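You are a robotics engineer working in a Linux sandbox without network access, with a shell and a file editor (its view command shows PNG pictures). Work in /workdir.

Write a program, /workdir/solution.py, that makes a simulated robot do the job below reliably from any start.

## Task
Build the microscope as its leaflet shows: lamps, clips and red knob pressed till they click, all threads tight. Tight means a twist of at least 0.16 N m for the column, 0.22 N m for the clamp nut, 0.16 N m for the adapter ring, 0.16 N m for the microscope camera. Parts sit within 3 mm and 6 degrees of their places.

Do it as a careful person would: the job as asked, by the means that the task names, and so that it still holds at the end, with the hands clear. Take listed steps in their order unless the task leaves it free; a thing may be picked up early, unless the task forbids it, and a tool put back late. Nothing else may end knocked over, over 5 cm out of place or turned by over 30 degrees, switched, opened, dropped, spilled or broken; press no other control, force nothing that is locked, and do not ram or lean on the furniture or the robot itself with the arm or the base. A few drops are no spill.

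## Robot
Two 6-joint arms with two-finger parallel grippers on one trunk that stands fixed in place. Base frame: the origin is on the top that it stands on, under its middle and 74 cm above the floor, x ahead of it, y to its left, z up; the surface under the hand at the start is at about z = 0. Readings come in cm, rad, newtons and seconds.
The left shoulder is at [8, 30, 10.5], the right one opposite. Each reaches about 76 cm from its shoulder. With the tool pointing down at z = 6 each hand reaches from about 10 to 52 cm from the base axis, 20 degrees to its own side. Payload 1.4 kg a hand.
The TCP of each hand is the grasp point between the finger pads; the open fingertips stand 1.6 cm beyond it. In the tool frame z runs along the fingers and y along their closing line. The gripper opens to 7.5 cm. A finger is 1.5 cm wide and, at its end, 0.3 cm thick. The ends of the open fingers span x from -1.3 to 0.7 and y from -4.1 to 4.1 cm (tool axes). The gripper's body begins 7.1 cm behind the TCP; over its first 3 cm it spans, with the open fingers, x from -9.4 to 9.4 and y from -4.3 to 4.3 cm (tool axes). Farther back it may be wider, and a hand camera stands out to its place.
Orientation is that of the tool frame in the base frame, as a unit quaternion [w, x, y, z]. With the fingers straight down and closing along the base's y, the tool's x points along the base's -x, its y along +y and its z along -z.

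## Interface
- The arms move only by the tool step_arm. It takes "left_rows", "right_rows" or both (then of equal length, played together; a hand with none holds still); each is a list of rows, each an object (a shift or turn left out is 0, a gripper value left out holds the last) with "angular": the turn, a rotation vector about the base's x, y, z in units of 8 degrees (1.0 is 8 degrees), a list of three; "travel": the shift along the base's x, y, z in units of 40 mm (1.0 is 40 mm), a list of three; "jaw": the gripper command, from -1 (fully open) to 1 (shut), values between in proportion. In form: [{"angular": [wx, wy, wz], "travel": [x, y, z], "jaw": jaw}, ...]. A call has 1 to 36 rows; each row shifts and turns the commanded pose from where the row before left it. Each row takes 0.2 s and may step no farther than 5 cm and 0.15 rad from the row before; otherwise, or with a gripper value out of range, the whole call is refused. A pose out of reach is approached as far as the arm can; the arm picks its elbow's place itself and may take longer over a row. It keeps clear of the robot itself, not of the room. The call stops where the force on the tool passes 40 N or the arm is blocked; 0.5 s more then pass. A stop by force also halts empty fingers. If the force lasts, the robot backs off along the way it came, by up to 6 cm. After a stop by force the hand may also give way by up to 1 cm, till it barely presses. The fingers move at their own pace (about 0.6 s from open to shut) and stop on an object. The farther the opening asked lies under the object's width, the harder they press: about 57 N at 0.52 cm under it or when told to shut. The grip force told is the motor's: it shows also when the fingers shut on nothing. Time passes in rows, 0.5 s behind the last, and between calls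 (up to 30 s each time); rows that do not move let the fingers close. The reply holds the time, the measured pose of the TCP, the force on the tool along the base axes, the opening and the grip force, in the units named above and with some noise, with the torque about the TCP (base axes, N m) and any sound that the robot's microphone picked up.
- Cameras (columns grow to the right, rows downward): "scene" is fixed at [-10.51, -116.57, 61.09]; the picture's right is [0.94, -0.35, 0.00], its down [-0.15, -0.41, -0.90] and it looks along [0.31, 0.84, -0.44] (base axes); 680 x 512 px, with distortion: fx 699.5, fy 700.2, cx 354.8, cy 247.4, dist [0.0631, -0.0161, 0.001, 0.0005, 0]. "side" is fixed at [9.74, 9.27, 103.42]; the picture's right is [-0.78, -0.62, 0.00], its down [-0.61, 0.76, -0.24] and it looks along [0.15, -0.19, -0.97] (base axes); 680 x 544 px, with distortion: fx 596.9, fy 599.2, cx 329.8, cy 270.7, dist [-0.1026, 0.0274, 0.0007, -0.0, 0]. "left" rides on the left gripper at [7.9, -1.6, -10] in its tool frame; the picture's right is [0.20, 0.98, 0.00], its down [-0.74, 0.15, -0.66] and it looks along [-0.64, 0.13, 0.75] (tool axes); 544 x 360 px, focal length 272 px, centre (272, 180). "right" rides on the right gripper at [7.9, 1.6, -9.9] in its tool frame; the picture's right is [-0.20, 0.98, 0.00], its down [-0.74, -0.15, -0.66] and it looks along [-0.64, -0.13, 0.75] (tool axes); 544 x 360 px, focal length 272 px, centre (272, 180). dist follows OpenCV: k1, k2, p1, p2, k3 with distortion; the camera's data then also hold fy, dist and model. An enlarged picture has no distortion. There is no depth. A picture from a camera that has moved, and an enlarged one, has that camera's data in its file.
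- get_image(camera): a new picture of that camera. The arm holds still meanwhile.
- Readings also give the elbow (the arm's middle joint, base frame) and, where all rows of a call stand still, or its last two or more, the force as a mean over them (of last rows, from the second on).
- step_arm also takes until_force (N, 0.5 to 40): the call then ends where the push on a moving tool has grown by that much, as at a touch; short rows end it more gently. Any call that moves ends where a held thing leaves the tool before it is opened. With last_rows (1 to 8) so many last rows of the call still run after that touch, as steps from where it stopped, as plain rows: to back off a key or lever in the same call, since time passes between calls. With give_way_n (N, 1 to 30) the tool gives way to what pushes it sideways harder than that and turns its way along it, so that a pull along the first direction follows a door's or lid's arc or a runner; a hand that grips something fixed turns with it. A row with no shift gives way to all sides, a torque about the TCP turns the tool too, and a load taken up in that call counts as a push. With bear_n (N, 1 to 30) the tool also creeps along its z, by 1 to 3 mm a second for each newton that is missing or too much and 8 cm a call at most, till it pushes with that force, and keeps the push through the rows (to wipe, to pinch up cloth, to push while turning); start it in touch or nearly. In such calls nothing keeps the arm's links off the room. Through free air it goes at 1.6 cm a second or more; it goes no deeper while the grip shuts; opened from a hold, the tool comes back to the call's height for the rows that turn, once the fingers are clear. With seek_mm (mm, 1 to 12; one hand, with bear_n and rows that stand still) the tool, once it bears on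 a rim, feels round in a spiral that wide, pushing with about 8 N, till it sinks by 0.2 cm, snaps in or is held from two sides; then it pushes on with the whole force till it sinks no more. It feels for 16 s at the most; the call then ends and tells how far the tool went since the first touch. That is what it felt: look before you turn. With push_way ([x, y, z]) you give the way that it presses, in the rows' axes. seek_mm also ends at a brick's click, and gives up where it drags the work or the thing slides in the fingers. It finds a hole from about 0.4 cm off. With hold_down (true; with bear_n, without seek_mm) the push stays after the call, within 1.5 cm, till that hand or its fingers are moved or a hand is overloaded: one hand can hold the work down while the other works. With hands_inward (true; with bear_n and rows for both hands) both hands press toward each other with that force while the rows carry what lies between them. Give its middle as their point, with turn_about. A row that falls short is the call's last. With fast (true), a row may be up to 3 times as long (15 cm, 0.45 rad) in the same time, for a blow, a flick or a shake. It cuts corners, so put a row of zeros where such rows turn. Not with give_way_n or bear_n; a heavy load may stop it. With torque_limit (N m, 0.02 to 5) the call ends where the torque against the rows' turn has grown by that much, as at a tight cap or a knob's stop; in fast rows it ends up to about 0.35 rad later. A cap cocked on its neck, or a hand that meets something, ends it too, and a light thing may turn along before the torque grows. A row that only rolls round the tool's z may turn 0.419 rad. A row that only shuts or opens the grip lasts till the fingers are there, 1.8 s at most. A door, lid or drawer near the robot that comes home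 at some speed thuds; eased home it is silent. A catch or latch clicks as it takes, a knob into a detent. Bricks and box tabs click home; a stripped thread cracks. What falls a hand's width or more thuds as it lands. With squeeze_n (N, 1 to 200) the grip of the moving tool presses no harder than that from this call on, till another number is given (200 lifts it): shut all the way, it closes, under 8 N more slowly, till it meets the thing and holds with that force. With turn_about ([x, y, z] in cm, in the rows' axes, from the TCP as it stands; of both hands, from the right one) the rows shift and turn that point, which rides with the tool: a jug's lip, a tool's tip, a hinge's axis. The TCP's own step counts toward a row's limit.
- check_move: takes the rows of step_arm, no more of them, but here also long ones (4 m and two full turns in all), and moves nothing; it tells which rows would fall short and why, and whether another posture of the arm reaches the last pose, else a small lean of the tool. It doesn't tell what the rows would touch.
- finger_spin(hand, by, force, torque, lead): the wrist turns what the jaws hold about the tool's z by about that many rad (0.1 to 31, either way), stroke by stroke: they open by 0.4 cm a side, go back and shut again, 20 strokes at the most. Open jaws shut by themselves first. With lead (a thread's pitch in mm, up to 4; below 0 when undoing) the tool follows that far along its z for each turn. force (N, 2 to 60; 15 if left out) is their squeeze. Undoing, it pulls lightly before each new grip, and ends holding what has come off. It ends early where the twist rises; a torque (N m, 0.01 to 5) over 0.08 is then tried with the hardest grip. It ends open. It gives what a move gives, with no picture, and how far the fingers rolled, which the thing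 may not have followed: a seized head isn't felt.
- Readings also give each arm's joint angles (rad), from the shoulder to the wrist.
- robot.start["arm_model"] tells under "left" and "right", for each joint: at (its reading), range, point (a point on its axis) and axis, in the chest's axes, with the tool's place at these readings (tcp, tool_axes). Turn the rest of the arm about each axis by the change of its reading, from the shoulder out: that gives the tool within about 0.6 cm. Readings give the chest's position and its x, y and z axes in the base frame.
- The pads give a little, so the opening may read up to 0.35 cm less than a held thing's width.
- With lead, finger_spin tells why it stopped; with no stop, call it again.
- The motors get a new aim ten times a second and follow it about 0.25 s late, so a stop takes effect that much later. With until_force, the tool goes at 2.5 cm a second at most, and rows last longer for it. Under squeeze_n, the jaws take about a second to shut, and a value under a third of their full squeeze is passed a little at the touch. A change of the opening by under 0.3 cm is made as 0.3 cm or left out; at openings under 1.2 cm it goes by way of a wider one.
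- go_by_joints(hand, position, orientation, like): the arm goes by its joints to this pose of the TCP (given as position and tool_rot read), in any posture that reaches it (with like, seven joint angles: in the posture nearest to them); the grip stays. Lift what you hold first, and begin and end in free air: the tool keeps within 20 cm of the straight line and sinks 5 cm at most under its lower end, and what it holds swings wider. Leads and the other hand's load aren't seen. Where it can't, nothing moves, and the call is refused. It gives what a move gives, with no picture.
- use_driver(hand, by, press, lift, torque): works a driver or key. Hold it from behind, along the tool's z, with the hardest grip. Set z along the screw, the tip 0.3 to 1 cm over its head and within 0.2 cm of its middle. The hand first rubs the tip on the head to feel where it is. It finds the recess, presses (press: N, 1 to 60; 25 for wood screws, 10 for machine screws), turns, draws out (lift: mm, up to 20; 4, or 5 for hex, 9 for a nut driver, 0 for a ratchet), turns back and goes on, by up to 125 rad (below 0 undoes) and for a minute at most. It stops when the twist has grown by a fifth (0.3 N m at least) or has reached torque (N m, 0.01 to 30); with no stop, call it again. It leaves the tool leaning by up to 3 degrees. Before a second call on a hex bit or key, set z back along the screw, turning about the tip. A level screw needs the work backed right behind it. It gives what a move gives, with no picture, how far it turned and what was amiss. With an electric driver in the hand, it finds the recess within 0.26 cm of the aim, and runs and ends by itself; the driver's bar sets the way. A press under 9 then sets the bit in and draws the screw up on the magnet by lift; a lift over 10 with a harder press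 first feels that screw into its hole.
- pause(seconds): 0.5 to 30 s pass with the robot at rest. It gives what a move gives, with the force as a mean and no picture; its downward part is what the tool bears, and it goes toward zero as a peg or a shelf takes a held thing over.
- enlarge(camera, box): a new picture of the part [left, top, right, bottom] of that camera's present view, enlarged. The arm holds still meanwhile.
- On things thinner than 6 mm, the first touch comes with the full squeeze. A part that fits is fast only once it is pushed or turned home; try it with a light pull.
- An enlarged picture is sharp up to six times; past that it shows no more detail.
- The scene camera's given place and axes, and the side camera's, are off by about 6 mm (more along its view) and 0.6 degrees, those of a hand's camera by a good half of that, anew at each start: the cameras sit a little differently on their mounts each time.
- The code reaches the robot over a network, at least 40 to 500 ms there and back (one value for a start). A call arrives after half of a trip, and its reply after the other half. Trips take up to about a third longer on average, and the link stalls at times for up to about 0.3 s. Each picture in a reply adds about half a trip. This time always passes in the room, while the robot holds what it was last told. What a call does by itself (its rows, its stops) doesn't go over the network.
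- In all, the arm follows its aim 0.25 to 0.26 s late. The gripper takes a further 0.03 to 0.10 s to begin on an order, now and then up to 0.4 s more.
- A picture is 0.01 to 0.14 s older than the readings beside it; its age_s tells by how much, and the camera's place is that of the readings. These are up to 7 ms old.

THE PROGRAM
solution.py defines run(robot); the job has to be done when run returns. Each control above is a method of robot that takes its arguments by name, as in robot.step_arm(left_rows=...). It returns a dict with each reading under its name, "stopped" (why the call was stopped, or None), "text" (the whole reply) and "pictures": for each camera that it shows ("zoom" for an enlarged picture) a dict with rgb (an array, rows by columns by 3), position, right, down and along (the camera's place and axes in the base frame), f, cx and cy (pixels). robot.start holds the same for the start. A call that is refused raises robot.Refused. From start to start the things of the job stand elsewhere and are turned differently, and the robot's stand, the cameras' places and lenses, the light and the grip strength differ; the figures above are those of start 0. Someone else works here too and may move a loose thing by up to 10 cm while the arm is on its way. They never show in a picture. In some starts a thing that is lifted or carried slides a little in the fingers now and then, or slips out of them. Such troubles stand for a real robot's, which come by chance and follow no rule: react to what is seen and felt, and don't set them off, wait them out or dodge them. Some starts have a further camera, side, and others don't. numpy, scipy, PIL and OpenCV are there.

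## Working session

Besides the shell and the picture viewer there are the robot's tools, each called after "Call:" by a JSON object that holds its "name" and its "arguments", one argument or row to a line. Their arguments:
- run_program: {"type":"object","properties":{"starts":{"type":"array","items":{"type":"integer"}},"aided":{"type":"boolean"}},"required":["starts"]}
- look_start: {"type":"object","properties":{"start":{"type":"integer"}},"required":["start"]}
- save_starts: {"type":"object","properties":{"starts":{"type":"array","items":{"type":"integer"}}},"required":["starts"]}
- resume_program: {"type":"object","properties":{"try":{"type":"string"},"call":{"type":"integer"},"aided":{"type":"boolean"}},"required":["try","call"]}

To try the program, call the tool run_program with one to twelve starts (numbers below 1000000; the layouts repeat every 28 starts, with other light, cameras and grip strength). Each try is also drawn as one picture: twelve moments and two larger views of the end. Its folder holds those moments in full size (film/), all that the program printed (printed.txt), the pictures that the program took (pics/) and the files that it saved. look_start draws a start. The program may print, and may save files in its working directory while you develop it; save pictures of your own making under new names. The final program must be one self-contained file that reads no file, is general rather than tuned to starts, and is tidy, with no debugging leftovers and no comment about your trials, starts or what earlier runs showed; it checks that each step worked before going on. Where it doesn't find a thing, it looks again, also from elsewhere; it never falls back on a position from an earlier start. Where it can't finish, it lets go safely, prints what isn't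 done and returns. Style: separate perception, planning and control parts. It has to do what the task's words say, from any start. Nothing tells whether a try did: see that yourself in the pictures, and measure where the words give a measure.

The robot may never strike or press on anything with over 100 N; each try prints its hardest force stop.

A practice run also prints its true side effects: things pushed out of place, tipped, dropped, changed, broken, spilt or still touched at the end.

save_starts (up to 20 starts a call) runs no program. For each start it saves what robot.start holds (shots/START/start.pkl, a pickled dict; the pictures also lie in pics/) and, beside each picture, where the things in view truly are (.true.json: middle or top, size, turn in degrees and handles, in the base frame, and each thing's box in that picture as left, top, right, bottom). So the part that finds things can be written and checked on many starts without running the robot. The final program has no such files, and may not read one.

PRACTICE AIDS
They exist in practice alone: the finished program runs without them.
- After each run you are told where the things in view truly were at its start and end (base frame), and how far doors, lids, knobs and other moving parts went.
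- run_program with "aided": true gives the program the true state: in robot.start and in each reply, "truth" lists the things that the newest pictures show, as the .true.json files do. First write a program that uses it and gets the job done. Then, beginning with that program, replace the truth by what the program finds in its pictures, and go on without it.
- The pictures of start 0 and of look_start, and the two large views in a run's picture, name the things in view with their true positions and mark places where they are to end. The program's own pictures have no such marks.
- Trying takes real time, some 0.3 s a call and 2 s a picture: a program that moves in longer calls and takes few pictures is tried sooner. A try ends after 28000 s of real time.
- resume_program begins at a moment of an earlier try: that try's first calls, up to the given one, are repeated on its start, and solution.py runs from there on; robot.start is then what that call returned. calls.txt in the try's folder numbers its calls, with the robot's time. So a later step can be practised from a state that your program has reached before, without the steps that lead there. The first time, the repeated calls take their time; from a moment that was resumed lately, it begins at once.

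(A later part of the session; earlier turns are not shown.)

```bash
cd /workdir && (grep -v " fit \|sighting" runs/046_start20/log.txt | awk '/TAKE lamp 2/{f=1} /SAVED lamp 2/{f=0} f';  grep -v " fit \|sighting" runs/046_start21/log.txt | awk '/TAKE lamp 1/{f=1} /SAVED lamp 1/{f=0} f'; grep "push\|TAKE" runs/046_start16/log.txt | head -8) | grep -v "width\|at grasp\|remeasured\|SAVED\|in hand\|aligned" | cut -c1-120 | sed 's/  */ /g; s/0\././g'; grep -n "class Shape" -A42 src/b_solids.py; cat src/e_belief.py | sed -n 60,191p
```

```text
267 TAKE lamp 2 right 35.00 96.00 .95 (0, 0)
289 lowered .10 [-.12 .23 .88 .26 .13 -.08] [-1.6 -.6 8.3]
290 nudged [ .11 .05 .08 -.3 -.49 -.31] [-.71 -.54 3.64]
292 squaring [ .02 .02 .12 -.27 -.35 -.24]
293 push 10 [-.01 -.01 9.96] [ .07 .03 .12 -.39 -.65 -.17] False None
294 push 15 [ .47 .58 14.95] [ .19 -.11 -.01 -.78 -.96 -.24] False None
295 push 20 [ .19 .27 18.74] [ .3 -.19 -.25 -1.19 -1.37 -.31] False None
296 push 24 [ 1.01 .44 2.83] [ .53 -.34 -.51 -1.6 -1.78 -.47] False None
300 let go [ .02 .02 .09 -.49 -.1 -.16]
302 END lamp 2 [ .02 -.03 .15 2.44 .06 1.12]
302 REDO lamp 2
305 TAKE lamp 2 left 28.00 84.00 .95 (0, 0)
321 squaring [-.01 .05 .18 1.69 -1. .04]
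322 push 10 [-.39 1.27 6.44] [-.05 -.13 -.08 1.31 -1.16 -.14] False None
323 push 15 [ .66 -1.69 11.96] [-.09 -.23 -.23 .78 -.74 -.19] False None
324 push 20 [ .76 -2.15 17.37] [-.16 -.29 -.37 .75 -.69 -.22] False None
325 push 24 [-.55 .4 19.73] [-.25 -.38 -.57 .36 -.18 -.25] False None
326 push 28 [ 1.96 -5.57 25.58] [-.28 -.39 -.84 .26 -.35 .36] True None
330 let go [ .02 .07 -.02 1.52 -1.52 1.19]
332 END lamp 2 [ .01 . . .11 . -.23]
177 TAKE lamp 1 right 35.00 84.00 .95 (0, 0)
199 lowered .10 [-.1 .13 .83 .51 .78 -.05] [-1.2 -1.5 3.6]
200 nudged [ .03 .05 .17 .19 .23 -.15] [ .25 -.16 .62]
202 squaring [ .04 .02 .14 .15 .34 -.26]
203 push 10 [1.13 .97 8.95] [ .07 -.09 -.02 -.09 .26 -.02] False None
204 push 15 [-.25 -.14 12.71] [ .19 -.2 -.11 -.16 .22 .05] False None
205 push 20 [ .17 .03 17.31] [ .29 -.27 -.21 -.36 -.05 .05] False None
206 push 24 [ .41 .29 2.59] [ .52 -.42 -.43 -.63 -.48 .02] False None
210 let go [ . .08 .39 .54 .74 -.11]
212 END lamp 1 [ .01 .03 .14 2.44 -.14 -1.02]
212 REDO lamp 1
215 TAKE lamp 1 left 14.00 84.00 .95 (0, 0)
231 squaring [ .01 -.03 .12 1.96 .14 -2.74]
235 squaring [ .01 -.06 .13 2. -.02 -.38]
236 push 10 [ .09 -.16 9.72] [-.02 -.12 -.05 1.81 .17 -.02] False None
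237 push 15 [ .47 -.38 14.42] [-.03 -.1 -.05 1.89 .2 .17] False None
238 push 20 [ .43 -.94 19.53] [-.1 -.17 -.16 1.73 .33 -.04] False None
239 push 24 [ 1.5 -1.17 22.33] [-.22 -.29 -.41 1.42 .62 .14] True None
243 let go [ .1 -.01 -.05 1.98 -.01 .15]
245 END lamp 1 [-.01 -.06 -. -.12 .13 .22]
42 TAKE knob left 14.00 336.00 .40 (0, 0)
67 push 10 [-.69 1.1 7.65] [-.06 .09 -.06 .33 .28 .04] False None
68 push 15 [-1.02 1.51 12.62] [-.09 .09 -.11 .48 .54 .02] False None
69 push 20 [-.01 -.53 18.26] [-.09 .09 -.2 .1 .36 .04] False None
70 push 24 [-.26 -.61 21.28] [-.22 .13 -.31 .25 .62 -.08] False None
71 push 28 [-.04 .09 24.6 ] [-.31 .24 -.54 .5 .85 -.02] False None
72 push 31 [-.23 -1.24 26.74] [-.34 .21 -.72 .56 .77 -.08] True None
80 TAKE plate right 14.00 36.00 -.10 (0, 0)
174:class Shape:
175-    """Solids that move together."""
176-
177-    def __init__(self, *solids):
178-        self.solids = solids
179-        middles = np.array([s.middle for s in solids])
180-        reaches = np.array([s.reach for s in solids])[:, None]
181-        self.middle = ((middles - reaches).min(0) + (middles + reaches).max(0)) / 2
182-        self.reach = (np.linalg.norm(middles - self.middle, axis=1) + reaches[:, 0]).max()
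183-        self.skins = {}
184-
185-    def skin(self, spacing=0.5):
186-        if spacing not in self.skins:
187-            points = np.vstack([apply(s.frame, s.skin(spacing)) for s in self.solids])
188-            self.skins[spacing] = points[np.unique(np.round(points / spacing * 2), axis=0, return_index=True)[1]]
189-        return self.skins[spacing]
190-
191-    def distance(self, place, points, limit):
192-        """Least distance from the points; anything beyond the limit is told as the limit."""
193-        points = points[np.linalg.norm(points - apply(place, self.middle), axis=1) < self.reach + limit]
194-        points, least = apply(inv(place), points), limit
195-        for solid in self.solids if len(points) else ():
196-            near = points[np.linalg.norm(points - solid.middle, axis=1) < solid.reach + least]
197-            if len(near):
198-                least = min(least, solid.distance(apply(inv(solid.frame), near)).min())
199-        return least
200-
201-    def edges(self, place, eye, spacing):
202-        points, tangents = [], []
203-        for solid in self.solids:
204-            p, t = solid.edges(apply(inv(place @ solid.frame), eye), spacing)
205-            points.append(apply(solid.frame, p))
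206-            tangents.append(t @ solid.frame[:3, :3].T)
207-        return np.vstack(points), np.vstack(tangents)
208-
209-
210-def cast(things, eye, rays):
211-    """Follow unit rays into (shape, place) pairs: length, index of the thing hit (or -1), lit colour."""
212-    length, which, colour = np.full(len(rays), np.inf), np.full(len(rays), -1), np.zeros((len(rays), 3))
213-
214-    def toward(middle, reach, among):
215-        offset = middle - eye
216-        slack = offset @ offset - reach * reach

    def renew(self, name, cov):
        if name not in self.slots:
            self.slots[name] = slice(len(self.cov), len(self.cov) + len(cov))
            self.cov = np.pad(self.cov, (0, len(cov)))
        slot = self.slots[name]
        self.cov[slot], self.cov[:, slot] = 0, 0
        self.cov[slot, slot] = cov

    def put(self, name, local, doubt, parent=None):
        """Set a frame afresh on its parent."""
        self.renew(name, doubt)
        self.local[name], self.parent[name] = local, parent
        self.lost.discard(name)

    def hang(self, name, parent):
        """Hang a frame on another parent where it is."""
        change = self.slopes(name, parent)
        self.local[name], self.parent[name] = inv(self.place(parent)) @ self.place(name), parent
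        slot = self.slots[name]
        self.cov[slot] = change @ self.cov
        self.cov[:, slot] = self.cov @ change.T

    def loosen(self, name, doubt):
        self.cov[self.slots[name], self.slots[name]] += doubt

    def forget(self, name):
        self.local[name], self.parent[name] = self.place(name), None
        self.lost.add(name)

    def knows(self, name):
        return self.root(name) not in self.lost

    def names(self):
        return [name for name in self.local if kind(name) in SHAPES and self.knows(name)]

    def riders(self, name):
        """The things that hang on a thing, also by way of others."""
        children = [child for child, parent in self.parent.items() if parent == name and kind(child) in SHAPES]
        return children + [rider for child in children for rider in self.riders(child)]

    def with_fittings(self, name):
        """The shape of a thing together with the low things on it."""
        fittings = [(shape_of(rider), self.local[rider]) for rider in self.riders(name) if self.parent[rider] == name]
        return Shape(*shape_of(name).solids, *[solid.moved(local) for shape, local in fittings for solid in shape.solids
                                               if apply(local, shape.skin(1.0))[:, 2].max() < 7.8])

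    def lineage(self, name):
        """A frame and all that it hangs on, down to a thing on the table or a hand."""
        return [name] if name in SIDE or self.parent[name] is None else [name, *self.lineage(self.parent[name])]

    def root(self, name):
        return self.lineage(name)[-1]

    def clashing(self, shape, place):
        """The known things that a shape would run into."""
        skin = apply(place, shape.skin(1.0))
        return [name for name in self.names() if shape_of(name).distance(self.place(name), skin, 0) < -0.25]

    def held(self, hand):
        return [name for name in self.names() if self.root(name) == hand]

    def things(self, leave_out=()):
        return [(shape_of(name), self.place(name)) for name in self.names() if name not in leave_out]

    def hand_things(self, hand, tool=None, opening=None):
        tool = self.place(hand + " fingers") if tool is None else tool
        opening = round(self.opening[hand] if opening is None else opening, 1)
        return [(fingers_shape(opening), tool), (palm_shape(opening), tool)]

    def arm_things(self, hand, q=None, opening=None):
        q = self.errors[hand].true_joints() if q is None else q
        tool = chain(hand, q)[0]
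        return [*self.hand_things(hand, tool, opening), (camera_shape(hand), tool), *link_things(hand, q)]

    def place(self, name):
        if name is None:
            return np.eye(4)
        if name in SIDE:
            return chain(name, self.errors[name].true_joints())[0]
        return self.place(self.parent[name]) @ self.local[name]

    def world_slopes(self, name):
        slopes = np.zeros((6, len(self.cov)))
        while name is not None and name not in SIDE:
            slopes[:, self.slots[name]] = carry(self.place(name))
            name = self.parent[name]
        if name is not None:
            slopes[:, self.slots[name]] = self.errors[name].slopes()
        return slopes

    def slopes(self, name, seen_from):
        """How the state moves a frame against another one, as a twist of the first."""
        return carry(inv(self.place(name))) @ (self.world_slopes(name) - self.world_slopes(seen_from))

    def doubt(self, name, seen_from):
        slopes = self.slopes(name, seen_from)
        return slopes @ self.cov @ slopes.T

    def read_joints(self, hand, q):
        error = self.errors[hand]
        if error.q is not None and np.abs(q - error.q).max() < 0.0015:
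            return
        if error.q is not None:
            error.side_of_play = np.clip(error.side_of_play + (q - error.q) / (0.15 * DEG), -1, 1)
            kept = np.exp(-np.abs(q - error.q) / 0.25 - np.abs(q - error.q).max() / 0.6)
            rows = np.arange(self.slots[hand].stop - 6, self.slots[hand].stop)
            error.x[-6:] *= kept
            self.cov[rows] *= kept[:, None]
            self.cov[:, rows] *= kept
            self.cov[rows, rows] += (1 - kept ** 2) * ArmError.DRIFT ** 2 + (q != error.q) * 0.0003 ** 2
        error.q = q

    def shift(self, x):
        for name, slot in self.slots.items():
            if name in SIDE:
                self.errors[name].x += x[slot]
            else:
                self.local[name] = self.local[name] @ twist(x[slot])

    def fuse(self, name, seen_from, relative, information, pull=np.zeros(6)):
        """Take in a measurement of a frame's place in another frame."""
        total = np.zeros(len(self.cov))
        for _ in range(3):
            slopes = self.slopes(name, seen_from)
            miss = untwist(inv(self.place(name)) @ self.place(seen_from) @ relative) + slopes @ total
            gain = self.cov @ slopes.T @ np.linalg.inv(np.eye(6) + information @ slopes @ self.cov @ slopes.T)
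            step = gain @ (information @ miss + pull) - total
            self.shift(step)
            total += step
        self.cov = self.cov - gain @ information @ slopes @ self.cov
        self.cov = (self.cov + self.cov.T) / 2
```

```bash
cd /workdir && for d in runs/045_* runs/046_*; do grep -v " fit \|SAVED" $d/log.txt | awk -v d=$(basename $d) '/TAKE/{t=$0} /TROUBLE/{ if($0!~/no way to take/){print d" | "t" | "substr($0,1,130); c=1}} c&&/found|END/{print "      "$0; c=0}' | sed 's/  */ /g' | cut -c1-220; done
```

```text
045_start10 | | 81 TROUBLE the lamp bracket is not to be found
 81 TROUBLE the lamp bracket is not to be found
045_start10 | | 163 TROUBLE the lamp bracket is not to be found
 163 TROUBLE the lamp bracket is not to be found
045_start10 | | 245 TROUBLE the lamp bracket is not to be found
 245 TROUBLE the lamp bracket is not to be found
045_start10 | | 327 TROUBLE the lamp bracket is not to be found
 327 TROUBLE the lamp bracket is not to be found
045_start10 | | 409 TROUBLE the lamp bracket is not to be found
 409 TROUBLE the lamp bracket is not to be found
045_start10 | 665 TAKE column right 28.00 96.00 15.50 (0, 0) | 749 TROUBLE the right hand was stopped: the arm can't take that pose from this posture
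 800 END collar [ 0.05 -0.02 -0.04 -0.83 -0.43 0. ]
045_start10 | 803 TAKE lamp bracket right 35.00 132.00 0.25 (0, 0) | 838 TROUBLE the left arm was stopped on its way: the arm would meet the robot's body
 875 END spacer [ 0.01 0.04 0.11 0.76 -0.09 0. ]
045_start11 | 23 TAKE knob left 14.00 324.00 0.40 (0, 0) | 28 TROUBLE the knob is not where it should be
 31 found knob [ 35.42 14.01 1.67 -0.01 180.01 -0. ]
045_start5 | 590 TAKE screen bracket left 0.00 156.00 0.25 (0, 0) | 602 TROUBLE the left arm was stopped on its way: stopped in row 5 (left hand): the held thing left the tool; the commanded pose is
 611 found screen bracket [ 44.94 19.42 -0.01 0. 0.06 -96.14]
045_start5 | 648 TAKE washer right 28.00 96.00 -0.30 (0, 0) | 653 TROUBLE the right hand was stopped: the arm would meet the robot's body
 684 END washer [ 0.05 -0.02 0.11 -0.62 3.11 -0.04]
045_start5 | 978 TAKE lamp bracket left 77.00 84.00 0.25 (0, -10.0) | 1002 TROUBLE the lamp bracket doesn't stay true
 1034 END focus arm [ 0.02 -0.08 0.06 0.08 0.33 1.44]
045_start5 | 1122 TAKE adapter left 35.00 324.00 0.25 (0, 0) | 1127 TROUBLE the left hand was stopped: the arm would meet the robot's body
 1158 END adapter [0.03 0.02 0.23 0.31 0.42 0. ]
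045_start5 | 1131 TAKE adapter left 35.00 288.00 0.25 (0, 0) | 1237 TROUBLE the left arm was stopped on its way: the arm would meet the robot's body
 1268 END camera [ 0. -0.01 0.26 -0.85 0.28 -0. ]
045_start5 | 1240 TAKE camera left 35.00 180.00 1.20 (0, 0) | 1362 TROUBLE the right hand was stopped: joint 4 at its end (1 is at the shoulder)
045_start5 | 1240 TAKE camera left 35.00 180.00 1.20 (0, 0) | 1365 TROUBLE the right hand was stopped: joint 4 at its end (1 is at the shoulder)
045_start5 | 1434 TAKE lens left 88.00 348.00 6.20 (0, 0) | 1437 TROUBLE the lens is not where it should be
045_start5 | 1434 TAKE lens left 88.00 348.00 6.20 (0, 0) | 1521 TROUBLE the lens is not to be found
 1521 TROUBLE the lens is not to be found
045_start5 | 1434 TAKE lens left 88.00 348.00 6.20 (0, 0) | 1588 TROUBLE the lens is not to be found
 1588 TROUBLE the lens is not to be found
045_start5 | 1434 TAKE lens left 88.00 348.00 6.20 (0, 0) | 1655 TROUBLE the lens is not to be found
 1655 TROUBLE the lens is not to be found
045_start7 | 850 TAKE adapter left 35.00 0.00 0.25 (0, 0) | 855 TROUBLE the left hand was stopped: the arm would meet the robot's body
 888 END adapter [-0.04 -0.02 0.3 -0.07 0.06 0. ]
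045_start7 | 958 TAKE camera left 42.00 90.00 2.00 (0, 0) | 963 TROUBLE the left hand was stopped: the arm would meet the robot's body
 999 END camera [-0.02 -0.01 0.38 0.49 0.97 0.01]
045_start8 | 569 TAKE screen bracket left 0.00 36.00 0.25 (0, 0) | 578 TROUBLE no hold in which the screen bracket can be put home
045_start8 | 569 TAKE screen bracket left 0.00 36.00 0.25 (0, 0) | 580 TROUBLE no hold in which the screen bracket can be put home
045_start8 | 569 TAKE screen bracket left 0.00 36.00 0.25 (0, 0) | 582 TROUBLE no hold in which the screen bracket can be put home
045_start8 | 569 TAKE screen bracket left 0.00 36.00 0.25 (0, 0) | 584 TROUBLE no hold in which the screen bracket can be put home
045_start8 | 569 TAKE screen bracket left 0.00 36.00 0.25 (0, 0) | 586 TROUBLE no hold in which the screen bracket can be put home
045_start8 | 569 TAKE screen bracket left 0.00 36.00 0.25 (0, 0) | 588 TROUBLE no hold in which the screen bracket can be put home
045_start8 | 569 TAKE screen bracket left 0.00 36.00 0.25 (0, 0) | 591 TROUBLE no hold in which the screen bracket can be put home
045_start8 | 569 TAKE screen bracket left 0.00 36.00 0.25 (0, 0) | 593 TROUBLE no hold in which the screen bracket can be put home
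045_start9 | 237 TAKE column right 28.00 96.00 15.50 (0, 0) | 379 TROUBLE the column doesn't get tight
 469 END collar [ 0.05 -0.04 -0.04 -0.53 -0.18 0. ]
045_start9 | 640 TAKE screen bracket left 0.00 348.00 0.25 (0, 0) | 645 TROUBLE the screen bracket is not where it should be
 651 found screen bracket [ 36.48 21.51 -0.01 0.09 0.04 -91.72]
045_start9 | 1007 TAKE focus arm left 49.00 96.00 0.80 (0, -10.0) | 1035 TROUBLE the focus arm doesn't stay true
 1070 END screen bracket [-0.08 0.05 0.05 -0.3 -0.14 -0.29]
045_start9 | 1111 TAKE screen bracket left -7.00 0.00 -1.10 (13.5, 0.88) | 1126 TROUBLE the base is not where it should be
045_start9 | 1111 TAKE screen bracket left -7.00 0.00 -1.10 (13.5, 0.88) | 1168 TROUBLE the base is not to be found
 1168 TROUBLE the base is not to be found
045_start9 | 1111 TAKE screen bracket left -7.00 0.00 -1.10 (13.5, 0.88) | 1203 TROUBLE the base is not to be found
 1203 TROUBLE the base is not to be found
045_start9 | 1111 TAKE screen bracket left -7.00 0.00 -1.10 (13.5, 0.88) | 1205 TROUBLE the left hand was stopped: joint 4 at its end (1 is at the shoulder)
045_start9 | 1111 TAKE screen bracket left -7.00 0.00 -1.10 (13.5, 0.88) | 1207 TROUBLE the left hand was stopped: joint 4 at its end (1 is at the shoulder)
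045_start9 | 1111 TAKE screen bracket left -7.00 0.00 -1.10 (13.5, 0.88) | 1209 TROUBLE the left hand was stopped: joint 4 at its end (1 is at the shoulder)
045_start9 | 1111 TAKE screen bracket left -7.00 0.00 -1.10 (13.5, 0.88) | 1211 TROUBLE the left hand was stopped: joint 4 at its end (1 is at the shoulder)
046_start12 | 663 TAKE screen bracket right 21.00 180.00 -1.10 (13.5, 0.88) | 774 TROUBLE the left hand was stopped: the arm can't take that pose from this posture
 845 END lens [ 0.05 0. 0.11 -1.18 -0.44 -0.01]
046_start12 | 1098 TAKE lamp bracket left 77.00 48.00 0.25 (0, -10.0) | 1145 TROUBLE no free path for the right arm
 1208 END monitor [ 0.05 -0.02 -0.17 1.92 -0.13 -0.32]
046_start13 | 429 TAKE lamp bracket right 35.00 132.00 0.25 (0, 0) | 441 TROUBLE the right arm was stopped on its way: stopped in row 8 (right hand): the held thing left the tool; the commanded pose 
 451 found lamp bracket [ 41.04 2.25 -0. -0.01 -0.02 -120.84]
046_start14 | 201 TAKE clip 1 right 14.00 222.00 0.42 (0, 0) | 206 TROUBLE the clip 1 is not where it should be
 317 found clip 1 [ 53.86 39.57 0.72 0.85 12.07 171.2 ]
046_start17 | 363 TAKE lamp bracket left 42.00 48.00 0.25 (0, 0) | 368 TROUBLE the lamp bracket is not where it should be
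 381 found lamp bracket [ 27.1 11.35 0. -0.11 0.06 -89.26]
046_start17 | 914 TAKE lens left 88.00 348.00 6.20 (0, 0) | 1048 TROUBLE the camera doesn't get tight
046_start17 | 1164 TAKE monitor right 21.00 0.00 5.40 (2, 0) | 1168 TROUBLE the monitor is not where it should be
 1232 END monitor [-0.06 0.01 -0.2 0.62 -0.13 0.29]
046_start18 | 356 TAKE lamp bracket right 35.00 132.00 0.25 (0, 0) | 367 TROUBLE the right arm was stopped on its way: stopped in row 5 (right hand): the held thing left the tool; the commanded pose 
 377 found lamp bracket [ 35.24 8.46 0. 0. 0.07 -79.51]
046_start18 | 455 TAKE ring light right 21.00 12.00 0.95 (0, 0) | 467 TROUBLE the right arm was stopped on its way: stopped in row 9 (right hand): the held thing left the tool; the commanded pose 
 477 found ring light [ 35.92 -24.92 -0. 0. 0.07 -0. ]
046_start18 | 1054 TAKE focus arm left 84.00 60.00 0.80 (0, -10.0) | 1067 TROUBLE the focus arm is not where it should be
 1230 END monitor [ 0.11 -0.01 -0.04 0.78 -0.9 -0.95]
046_start20 | 533 TAKE spacer left 49.00 312.00 2.60 (0, 0) | 538 TROUBLE the spacer is not where it should be
 545 found spacer [34.67 11.16 -0. -0.01 0.02 0. ]
046_start20 | 584 TAKE ring light right 21.00 24.00 0.95 (0, 0) | 594 TROUBLE the right hand was stopped: stopped in row 4 (right hand): the held thing left the tool; the commanded pose is now the
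 601 found ring light [ 36.67 -19.22 -0.01 -0.01 0.04 -0.03]
046_start21 | 543 TAKE screen bracket right 42.00 180.00 0.25 (9.5, 0) | 556 TROUBLE the screen bracket is not where it should be
046_start21 | 543 TAKE screen bracket right 42.00 180.00 0.25 (9.5, 0) | 561 TROUBLE the screen bracket is not where it should be
 608 END screen bracket [-0.09 0.01 0.04 -0.31 1.18 -0.21]
```

```bash
cd /workdir && ls && wc -l src/*.py
```

```text
dev
e1.py
e2.py
e3.py
e4.py
e5.py
e6.py
e7.py
mont.py
o1.txt
o2.txt
pics
runs
selfcol.pkl
shots
solution.py
src
start0
t1.py
t10.py
t11.py
t12.py
t13.py
t14.py
t15.py
t16.py
t17.py
t18.py
t19.py
t2.py
t20.py
t21.py
t22.py
t23.py
t24.py
t25.py
t26.py
t27.py
t28.py
t29.py
t3.py
t30.py
t31.py
t32.py
t33.py
t34.py
t35.py
t36.py
t37.py
t38.py
t39.py
t4.py
t40.py
t41.py
t42.py
t43.py
t44.py
t45.py
t46.py
t47.py
t48.py
t5.py
t6.py
t7.py
t8.py
t9.py
t_kin.py
v
   192 src/a_geometry.py
   236 src/b_solids.py
   197 src/c_kit.py
   187 src/d_sight.py
   191 src/e_belief.py
   239 src/f_find.py
   246 src/g_plan.py
   438 src/h_grasp.py
   168 src/i_control.py
   242 src/j_crew.py
   385 src/k_job.py
   192 src/l_screw.py
   229 src/m_build.py
  3142 total
```

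```bash
cd /workdir && cat src/k_job.py
```

```text
from j_crew import *

# =====================================================================================
# The job, part 1: taking a part and bringing it home.
# =====================================================================================


class Load:
    """A part in a hand.  yaw is how it is to stand on its seat, and slide the height at which it is let go."""

    def __init__(self, belief, name, taking):
        self.belief, self.name, self.part = belief, name, PARTS[name]
        self.planned, self.hand, self.grip = taking, taking.hand, taking.grip
        self.yaw = self.slide = 0.0
        self.clicks_before = np.inf

    @property
    def hold(self):
        return inv(self.belief.place(self.name)) @ self.belief.place(self.hand)

    def taking(self):
        """The hold as it has turned out."""
        taking = copy(self.planned)
        taking.hold = self.hold
        return taking

    def seat(self, z=0.0):
        return seat_of(self.belief, self.name, z, self.yaw)

    def tool(self, z=0.0):
        return self.seat(z) @ self.hold

    def miss(self):
        return untwist(inv(self.seat()) @ self.belief.place(self.name))

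    def pin(self):
        """An arm that is held by its far end may turn in the fingers, but its sleeve stays on the column."""
        self.belief.loosen(self.name, spread(0.02, 0.5, self.grip.middle))
        self.belief.fuse(self.name, self.part.host, self.part.seat @ upright(0, 0, 0, self.yaw + self.miss()[5]),
                         np.diag([400.0, 400, 100, 0, 0, 0]))

    def swung(self, z):
        """The tool pose that gives the part a height and its yaw, and leaves the rest to what guides it."""
        miss, tool = self.miss(), self.belief.place(self.hand)
        return shifted(turned(tool, -EZ * miss[5], self.belief.place(self.name)[:3, 3]), EZ * (z - miss[2]))


class Handler(Crew):
    def __init__(self, robot, belief=None):
        super().__init__(robot, belief)
        self.load, self.steadied, self.clicked, self.screwed, self.clamped = None, None, set(), set(), False
        self.holds_used, self.attempt = {name: [] for name in PARTS}, 0

    def planner(self, name):
        return Planner(self.belief, name, self.holds_used[name], self.attempt)

    # ---------------------------------------------------------------- taking

    def hover(self, name, choices):
        """Bring an open hand near a part for the best hold that can be come at; tells the hold and the way back."""
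        for _, taking in choices:
            hand, tool = taking.hand, self.belief.place(name) @ taking.hold
            above = way_out(self.room(hand, other_arm=not self.may_move(OTHER[hand])), tool, taking.body)
            if above is not None:
                self.holds_used[name].append((hand, tool))
                self.arms[hand].open(taking.grip.opening)
                self.go(hand, self.arms[hand].posture(above), [tool])
                log("TAKE", name, hand, taking.lean / DEG, taking.heading / DEG, taking.grip.tip, taking.grip.at)
                return taking, above[:3, 3] - tool[:3, 3]
        raise NoWay(f"no way to take the {name}")

    def close_on(self, name, choices, squeeze=200):
        """Shut a hand on a part where it is."""
        belief = self.belief
        taking, back = self.hover(name, choices)
        arm, root = self.arms[taking.hand], belief.root(name)
        if root not in SIDE:
            belief.loosen(root, in_plane(belief.place(root), 0.2, 1.0))
        if belief.parent[name] in (None, "tray"):
            belief.loosen(name, in_plane(belief.place(name), 0.15, 4 * shows_yaw(name)))
        self.eyes.measure_all(self.eyes.picture(arm.hand))
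        seen = self.inspect(arm.hand, name, points_of(name, belief.place(name)))
        if not seen and not self.confirm(name, OTHER[arm.hand]):
            raise Missing(name)
        arm.line(shifted(belief.place(name) @ taking.hold, 0.5 * back))
        self.inspect(arm.hand, name, points_of(name, belief.place(name)))
        arm.settle(belief.place(name) @ taking.hold, 0.12)
        log("at grasp", untwist(inv(belief.place(name) @ taking.hold) @ arm.tool) * SHOW)
        self.shut_on(name, taking, squeeze)
        return taking

    def shut_on(self, name, taking, squeeze):
        arm = self.arms[taking.hand]
        width = arm.shut(squeeze)
        log("width", width, taking.grip.width)
        if abs(width + 0.1 - taking.grip.width) > 0.37:
            arm.open(taking.grip.opening)
            raise Trouble(f"the {name} is not between the fingers as it should be")

    def grasp(self, name, choices):
        belief, taking = self.belief, self.close_on(name, choices)
        fingers, grip = taking.hand + " fingers", taking.grip
        local = inv(belief.place(fingers)) @ belief.place(name)
        middle = apply(local, grip.middle)
        doubt = spread(0.12, (2.5, 2.5, 5 * shows_yaw(name)), grip.middle)
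        belief.put(name, shifted(local, -EY * middle[1]), doubt, fingers)
        self.load = Load(belief, name, taking)
        return self.load

    def pick_up(self, name, choices):
        load = self.grasp(name, choices)
        arm = self.arms[load.hand]
        arm.weight = load.part.weight
        arm.line(shifted(arm.tool, EZ * (load.part.lift + 2.0)), step=0.6)
        seen = self.inspect(arm.hand, name, points_of(name, self.belief.place(name)))
        log("in hand", seen, untwist(load.planned.hold @ self.belief.local[name]) * SHOW, "force", arm.force)

    def open_up(self, load, local, doubt, parent):
        """Let go of a part, which then is expected at some place on a parent, and draw the hand away."""
        arm, was = self.arms[load.hand], (shape_of(load.name), self.belief.place(load.name))
        arm.relax()
        arm.open(load.grip.ajar)
        self.belief.put(load.name, local, doubt, parent)
        self.load, self.swept = None, []
        self.withdraw(load.hand, [was])

    # ---------------------------------------------------------------- changing the hold

    def put_aside(self, load, place):
        arm, name = self.arms[load.hand], load.name
        self.go(load.hand, arm.posture(shifted(place @ load.hold, 3 * EZ)), [place @ load.hold])
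        self.remeasure(load, points_of(name, place), [load.hand])
        arm.settle(shifted(place @ load.hold, 0.6 * EZ), 0.2)
        arm.line(shifted(place @ load.hold, -0.3 * EZ), step=0.3, rest=1)
        there = self.belief.place(name)
        log("aside", untwist(inv(place) @ there) * SHOW)
        there = upright(*there[:2, 3], 0, yaw_of(there))
        self.open_up(load, there, in_plane(there, 0.4, 4), None)
        if not self.confirm(name, load.hand):
            raise Missing(name)

    def hand_over(self, load, place, taker):
        giver = self.arms[load.hand]
        self.go(load.hand, giver.posture(place @ load.hold))
        self.remeasure(load, points_of(load.name, place), [load.hand])
        self.grasp(load.name, [(0, taker)])
        self.arms[taker.hand].weight, giver.weight = load.part.weight, 0.0
        giver.open(load.grip.opening)
        self.withdraw(load.hand)
        self.park(load.hand)

    def fetch(self, name):
        """Get a part into a hold in which it can be put home; tells how to put it."""
        for _ in range(5):
            planner, load = self.planner(name), self.load
            if load is None:
                self.pick_up(name, planner.first_holds(self.free_spots(name)))
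                continue
            ways = puttings(planner.without[load.hand], name, load.grip, load.hold)
            if ways:
                return ways[0]
            spots = self.free_spots(name)
            for _, way in (planner.detours([(0.0, load.taking())], spots) or planner.detours([(0.0, load.planned)], spots)
                           or planner.resting_places(load.planned, spots))[:1]:
                log("DETOUR", way.place[:3, 3], yaw_of(way.place) / DEG, way.taker and way.taker.lean / DEG)
                if way.taker:
                    self.hand_over(load, way.place, way.taker)
                else:
                    self.put_aside(load, way.place)
        raise NoWay(f"no hold in which the {name} can be put home")

    # ---------------------------------------------------------------- bringing home

    def remeasure(self, load, points, hands=None, tried=None):
        """Measure afresh how a part sits in the hand after it was carried, with both cameras if need be."""
        belief, name = self.belief, load.name
        belief.loosen(name, spread(0.1, 2.0, load.grip.middle))
        belief.loosen("base", in_plane(belief.place("base"), 0.1, 0.4))
        points = np.vstack([points, points_of(name, belief.place(name))])
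        seen, self.eyes.seen, self.eyes.missed = [], set(), set()
        for hand in hands or (load.hand, OTHER[load.hand]):
            if hand == load.hand:
                self.eyes.measure_all(self.eyes.picture(hand))
            else:
                self.watch(hand, name, points, tried)
            seen.append(self.inspect(hand, name, points))
            log("remeasured", hand, int(seen[-1]), load.miss() * SHOW)
        if not any(seen):
            raise Missing(name)
        if not hands and "base" in self.eyes.missed - self.eyes.seen and not self.confirm("base", OTHER[load.hand]):
            raise Missing("base")

    def check(self, load):
        """Measure a held part against what it goes onto."""
        points = np.vstack([points_of(load.name, self.belief.place(load.name)), load.seat(load.miss()[2] - 1.5)[:3, 3]])
        if not any([self.inspect(hand, load.name, points) for hand in SIDE]):
            self.remeasure(load, points)

    def bring(self, load, putting):
        arm, part = self.arms[load.hand], load.part
        load.yaw, load.slide = putting.yaw, putting.slide
        stops = [load.tool(z) for z in np.linspace(part.depth + 1.2, load.slide, 4)]
        self.go(load.hand, arm.posture(stops[0]), stops[1:])
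        self.keep_free(load.hand, stops + [shifted(stops[-1], -5 * EZ)] * (part.joint == "click"))
        self.remeasure(load, points_of(load.name, load.seat(part.depth - part.lead)))

    def align(self, load, height):
        arm = self.arms[load.hand]
        arm.line(load.tool(height), step=0.7)
        for _ in range(3):
            self.check(load)
            for _ in range(3):
                if np.hypot(*load.miss()[:2]) > 0.08 or np.linalg.norm(load.miss()[3:]) > 0.8 * DEG:
                    arm.correct(load.tool(height))
            log("aligned", load.miss() * SHOW)
            if np.hypot(*load.miss()[:2]) < 0.12:
                break

    def sink(self, load, height, enough, step, shake=0.3):
        """Lower a held part to a height, and shake it gently if it stops short of enough."""
        arm = self.arms[load.hand]
        arm.line(load.tool(height), step=step)
        log("lowered", height, load.miss() * SHOW, arm.force)
        if load.miss()[2] > enough:
            arm.line(load.tool(height), push=3, rest=2)
            log("nudged", load.miss() * SHOW, arm.force)
        if load.miss()[2] > enough:
            arm.wiggle(load.tool(load.miss()[2] - 0.3), shake, 3)
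            log("wiggled", load.miss() * SHOW, arm.force)
        return load.miss()[2] <= enough

    def enter(self, load, end):
        """Start a held part into its fit, which it is to follow down to some height."""
        arm, part = self.arms[load.hand], load.part
        gate = part.depth - part.lead
        if part.lead:
            arm.settle(load.tool(part.depth + 0.45), 0.2)
        tried = []
        for shake in (0.3, 0.45, 0.6):
            self.align(load, gate + 0.45)
            if self.sink(load, max(end, gate - 0.9), max(end + 0.2, gate - 0.5), 0.25, shake):
                return
            arm.line(load.tool(gate + 0.8), step=0.5)
            self.remeasure(load, points_of(load.name, load.seat(gate)), tried=tried)
        raise Trouble(f"the {load.name} doesn't go in")

    def slide_down(self, load, end):
        start = load.miss()[2]
        for height in np.linspace(start, end, 2 + int(abs(start - end) / 2))[1:]:
            if not self.sink(load, height, height + 0.35, 0.5):
                break

    def square_up(self, load):
        """Turn a part that is guided by its fit to its yaw."""
        arm, height = self.arms[load.hand], min(load.miss()[2], load.slide)
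        for _ in range(4):
            if self.clamped and load.name in ARMS:
                load.pin()
            self.check(load)
            askew = abs(load.miss()[5])
            log("squaring", load.miss() * SHOW)
            if askew < 0.5 * load.part.play:
                break
            arm.relax()
            arm.settle(load.swung(height), 0.15, 4, 0.3 * load.part.play)
            self.allow_creep(askew / DEG * (load.name in ARMS))

    def has_clicked(self, load):
        if self.arms[load.hand].clicks > load.clicks_before:
            self.clicked.add(load.name)
        return load.name in self.clicked

    def press(self, load):
        """Push harder and harder until the part clicks, or the arm bends too much for the push to be straight."""
        arm = self.arms[load.hand]
        q, start, last = arm.posture(load.swung(load.miss()[2])), load.miss(), 0
        for push in (10, 15, 20, 24, 28, 31, 34, 37):
            stopped, last = arm.bear(q, last, push), push
            log("push", push, arm.force, load.miss() * SHOW, self.has_clicked(load), stopped)
            if stopped or self.has_clicked(load) or np.hypot(*(load.miss() - start)[:2]) > 0.6:
                break
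        arm.send([arm.aim_for(q)], step=1.0, rest=2)
        self.has_clicked(load)

    def set_home(self, load):
        """Take a part that is in its fit the rest of the way, and let it go."""
        part = load.part
        if part.joint == "loose" and load.miss()[2] > load.slide + 0.15:
            self.slide_down(load, load.slide)
        if not part.any_yaw:
            self.square_up(load)
        if part.joint == "click" and not self.has_clicked(load):
            self.press(load)
        miss = load.miss()
        self.open_up(load, *self.landing(load))
        log("let go", miss * SHOW)
        self.examine(load.name, miss[2])

    def landing(self, load):
        """Where a part in its fit comes to rest once it is free, with what doubt, and on what."""
        part = load.part
        rest = self.rest_of(load.name) @ upright(0, 0, part.rest * (part.joint == "thread"), load.yaw + load.miss()[5])
        return rest, spread((0.1, 0.1, 0.25), (1.5, 1.5, 3 * shows_yaw(load.name))), part.host

    def deliver(self, load, putting):
        self.bring(load, putting)
        load.clicks_before = self.arms[load.hand].clicks
        self.enter(load, load.slide if load.part.joint == "loose" else load.part.rest - 0.1)
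        self.set_home(load)

    # ---------------------------------------------------------------- holding the work

    def holds_in_place(self, name):
        """Holds on a seated part by a free hand, well away from the other one if that can't make room."""
        place = self.belief.place(name)
        for cost, taking in self.planner(name).in_place()[:80]:
            hand, other = taking.hand, OTHER[taking.hand]
            if self.may_move(hand) and (self.may_move(other) or arms_apart(
                    self.belief, {hand: joints_for(hand, place @ taking.hold), other: None}) > 3):
                yield cost, taking

    def take_in_place(self, name, choices, yaw=0.0):
        """Take hold of a part on its host, on which it is to have some yaw."""
        load = self.grasp(name, choices)
        load.yaw = load.miss()[5] if load.part.any_yaw else yaw
        load.clicks_before = self.arms[load.hand].clicks
        self.keep_free(load.hand, [self.arms[load.hand].tool, load.tool()])
        self.remeasure(load, points_of(name, load.seat()))
        return load

    def steady(self, choices):
        """Take hold of the screen bracket, and keep it level and true."""
        load = self.take_in_place("screen bracket", choices)
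        self.load, self.steadied, self.swept = None, load, []
        if not self.clamped:
            self.arms[load.hand].settle(load.tool(), 0.1)
        self.square_up(load)
        self.belief.put("washer", PARTS["washer"].seat, spread(0.06, 1), "base")

    def let_be(self):
        load, self.steadied = self.steadied, None
        if load is not None:
            self.set_down_in_place(load)

    def set_down_in_place(self, load):
        local = load.part.seat @ upright(0, 0, 0, load.yaw + load.miss()[5])
        self.open_up(load, local, spread((0.1, 0.1, 0.15), (2, 2.5, 1.5 * shows_yaw(load.name))), load.part.host)

    # ---------------------------------------------------------------- looking at the work

    def rest_of(self, name):
        return PARTS[name].seat if self.clamped else PARTS[name].seat @ PARTS[name].sag

    def miss_of(self, name):
        """How far a part on its host is from its seat."""
        local = inv(self.rest_of(name)) @ self.belief.local[name]
        return untwist(local @ upright(0, 0, 0, -yaw_of(local) * PARTS[name].any_yaw))

    def allow_creep(self, degrees):
        for name in ARMS:
            if self.belief.parent[name] == "base":
                self.belief.loosen(name, spread(0, np.array([0.25, 0.25, 1]) * degrees))

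    def yaw_on_base(self, name):
        """The yaw of a part that looks the same after half a turn."""
        return wrap(yaw_of(inv(self.belief.place("base")) @ self.belief.place(name)), np.pi)

    def examine(self, name, let_go_at=0.0):
        """Measure a part on its host; it may have stuck anywhere up to the height at which it was let go."""
        belief, tried = self.belief, []
        local, doubt, host = belief.local[name], belief.doubt(name, belief.parent[name]), belief.parent[name]
        guesses = [local @ upright(0, 0, z) for z in (0, *np.arange(let_go_at, 0.9, -1.2))]
        points = np.vstack([points_of(name, belief.place(host) @ guess) for guess in guesses[:2]])
        for attempt in range(4):
            hands = [hand for hand in SIDE if self.sees(hand, name, points) > 0.3]
            if attempt or not hands:
                hands = sorted(SIDE, key=lambda hand: -SIDE[hand] * points[0, 1])[attempt % 2:][:1]
                self.watch(hands[0], name, points, tried, 0.55)
            views = [self.survey_site(hand, name, points) for hand in hands]
            for guess in guesses:
                belief.put(name, guess, doubt, host)
                if any([self.eyes.measure(view, name, 0.62).sound for view in views]) and self.miss_of(name)[2] > -0.35:
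                    log("END", name, self.miss_of(name) * SHOW)
                    return
        raise Missing(name)
```

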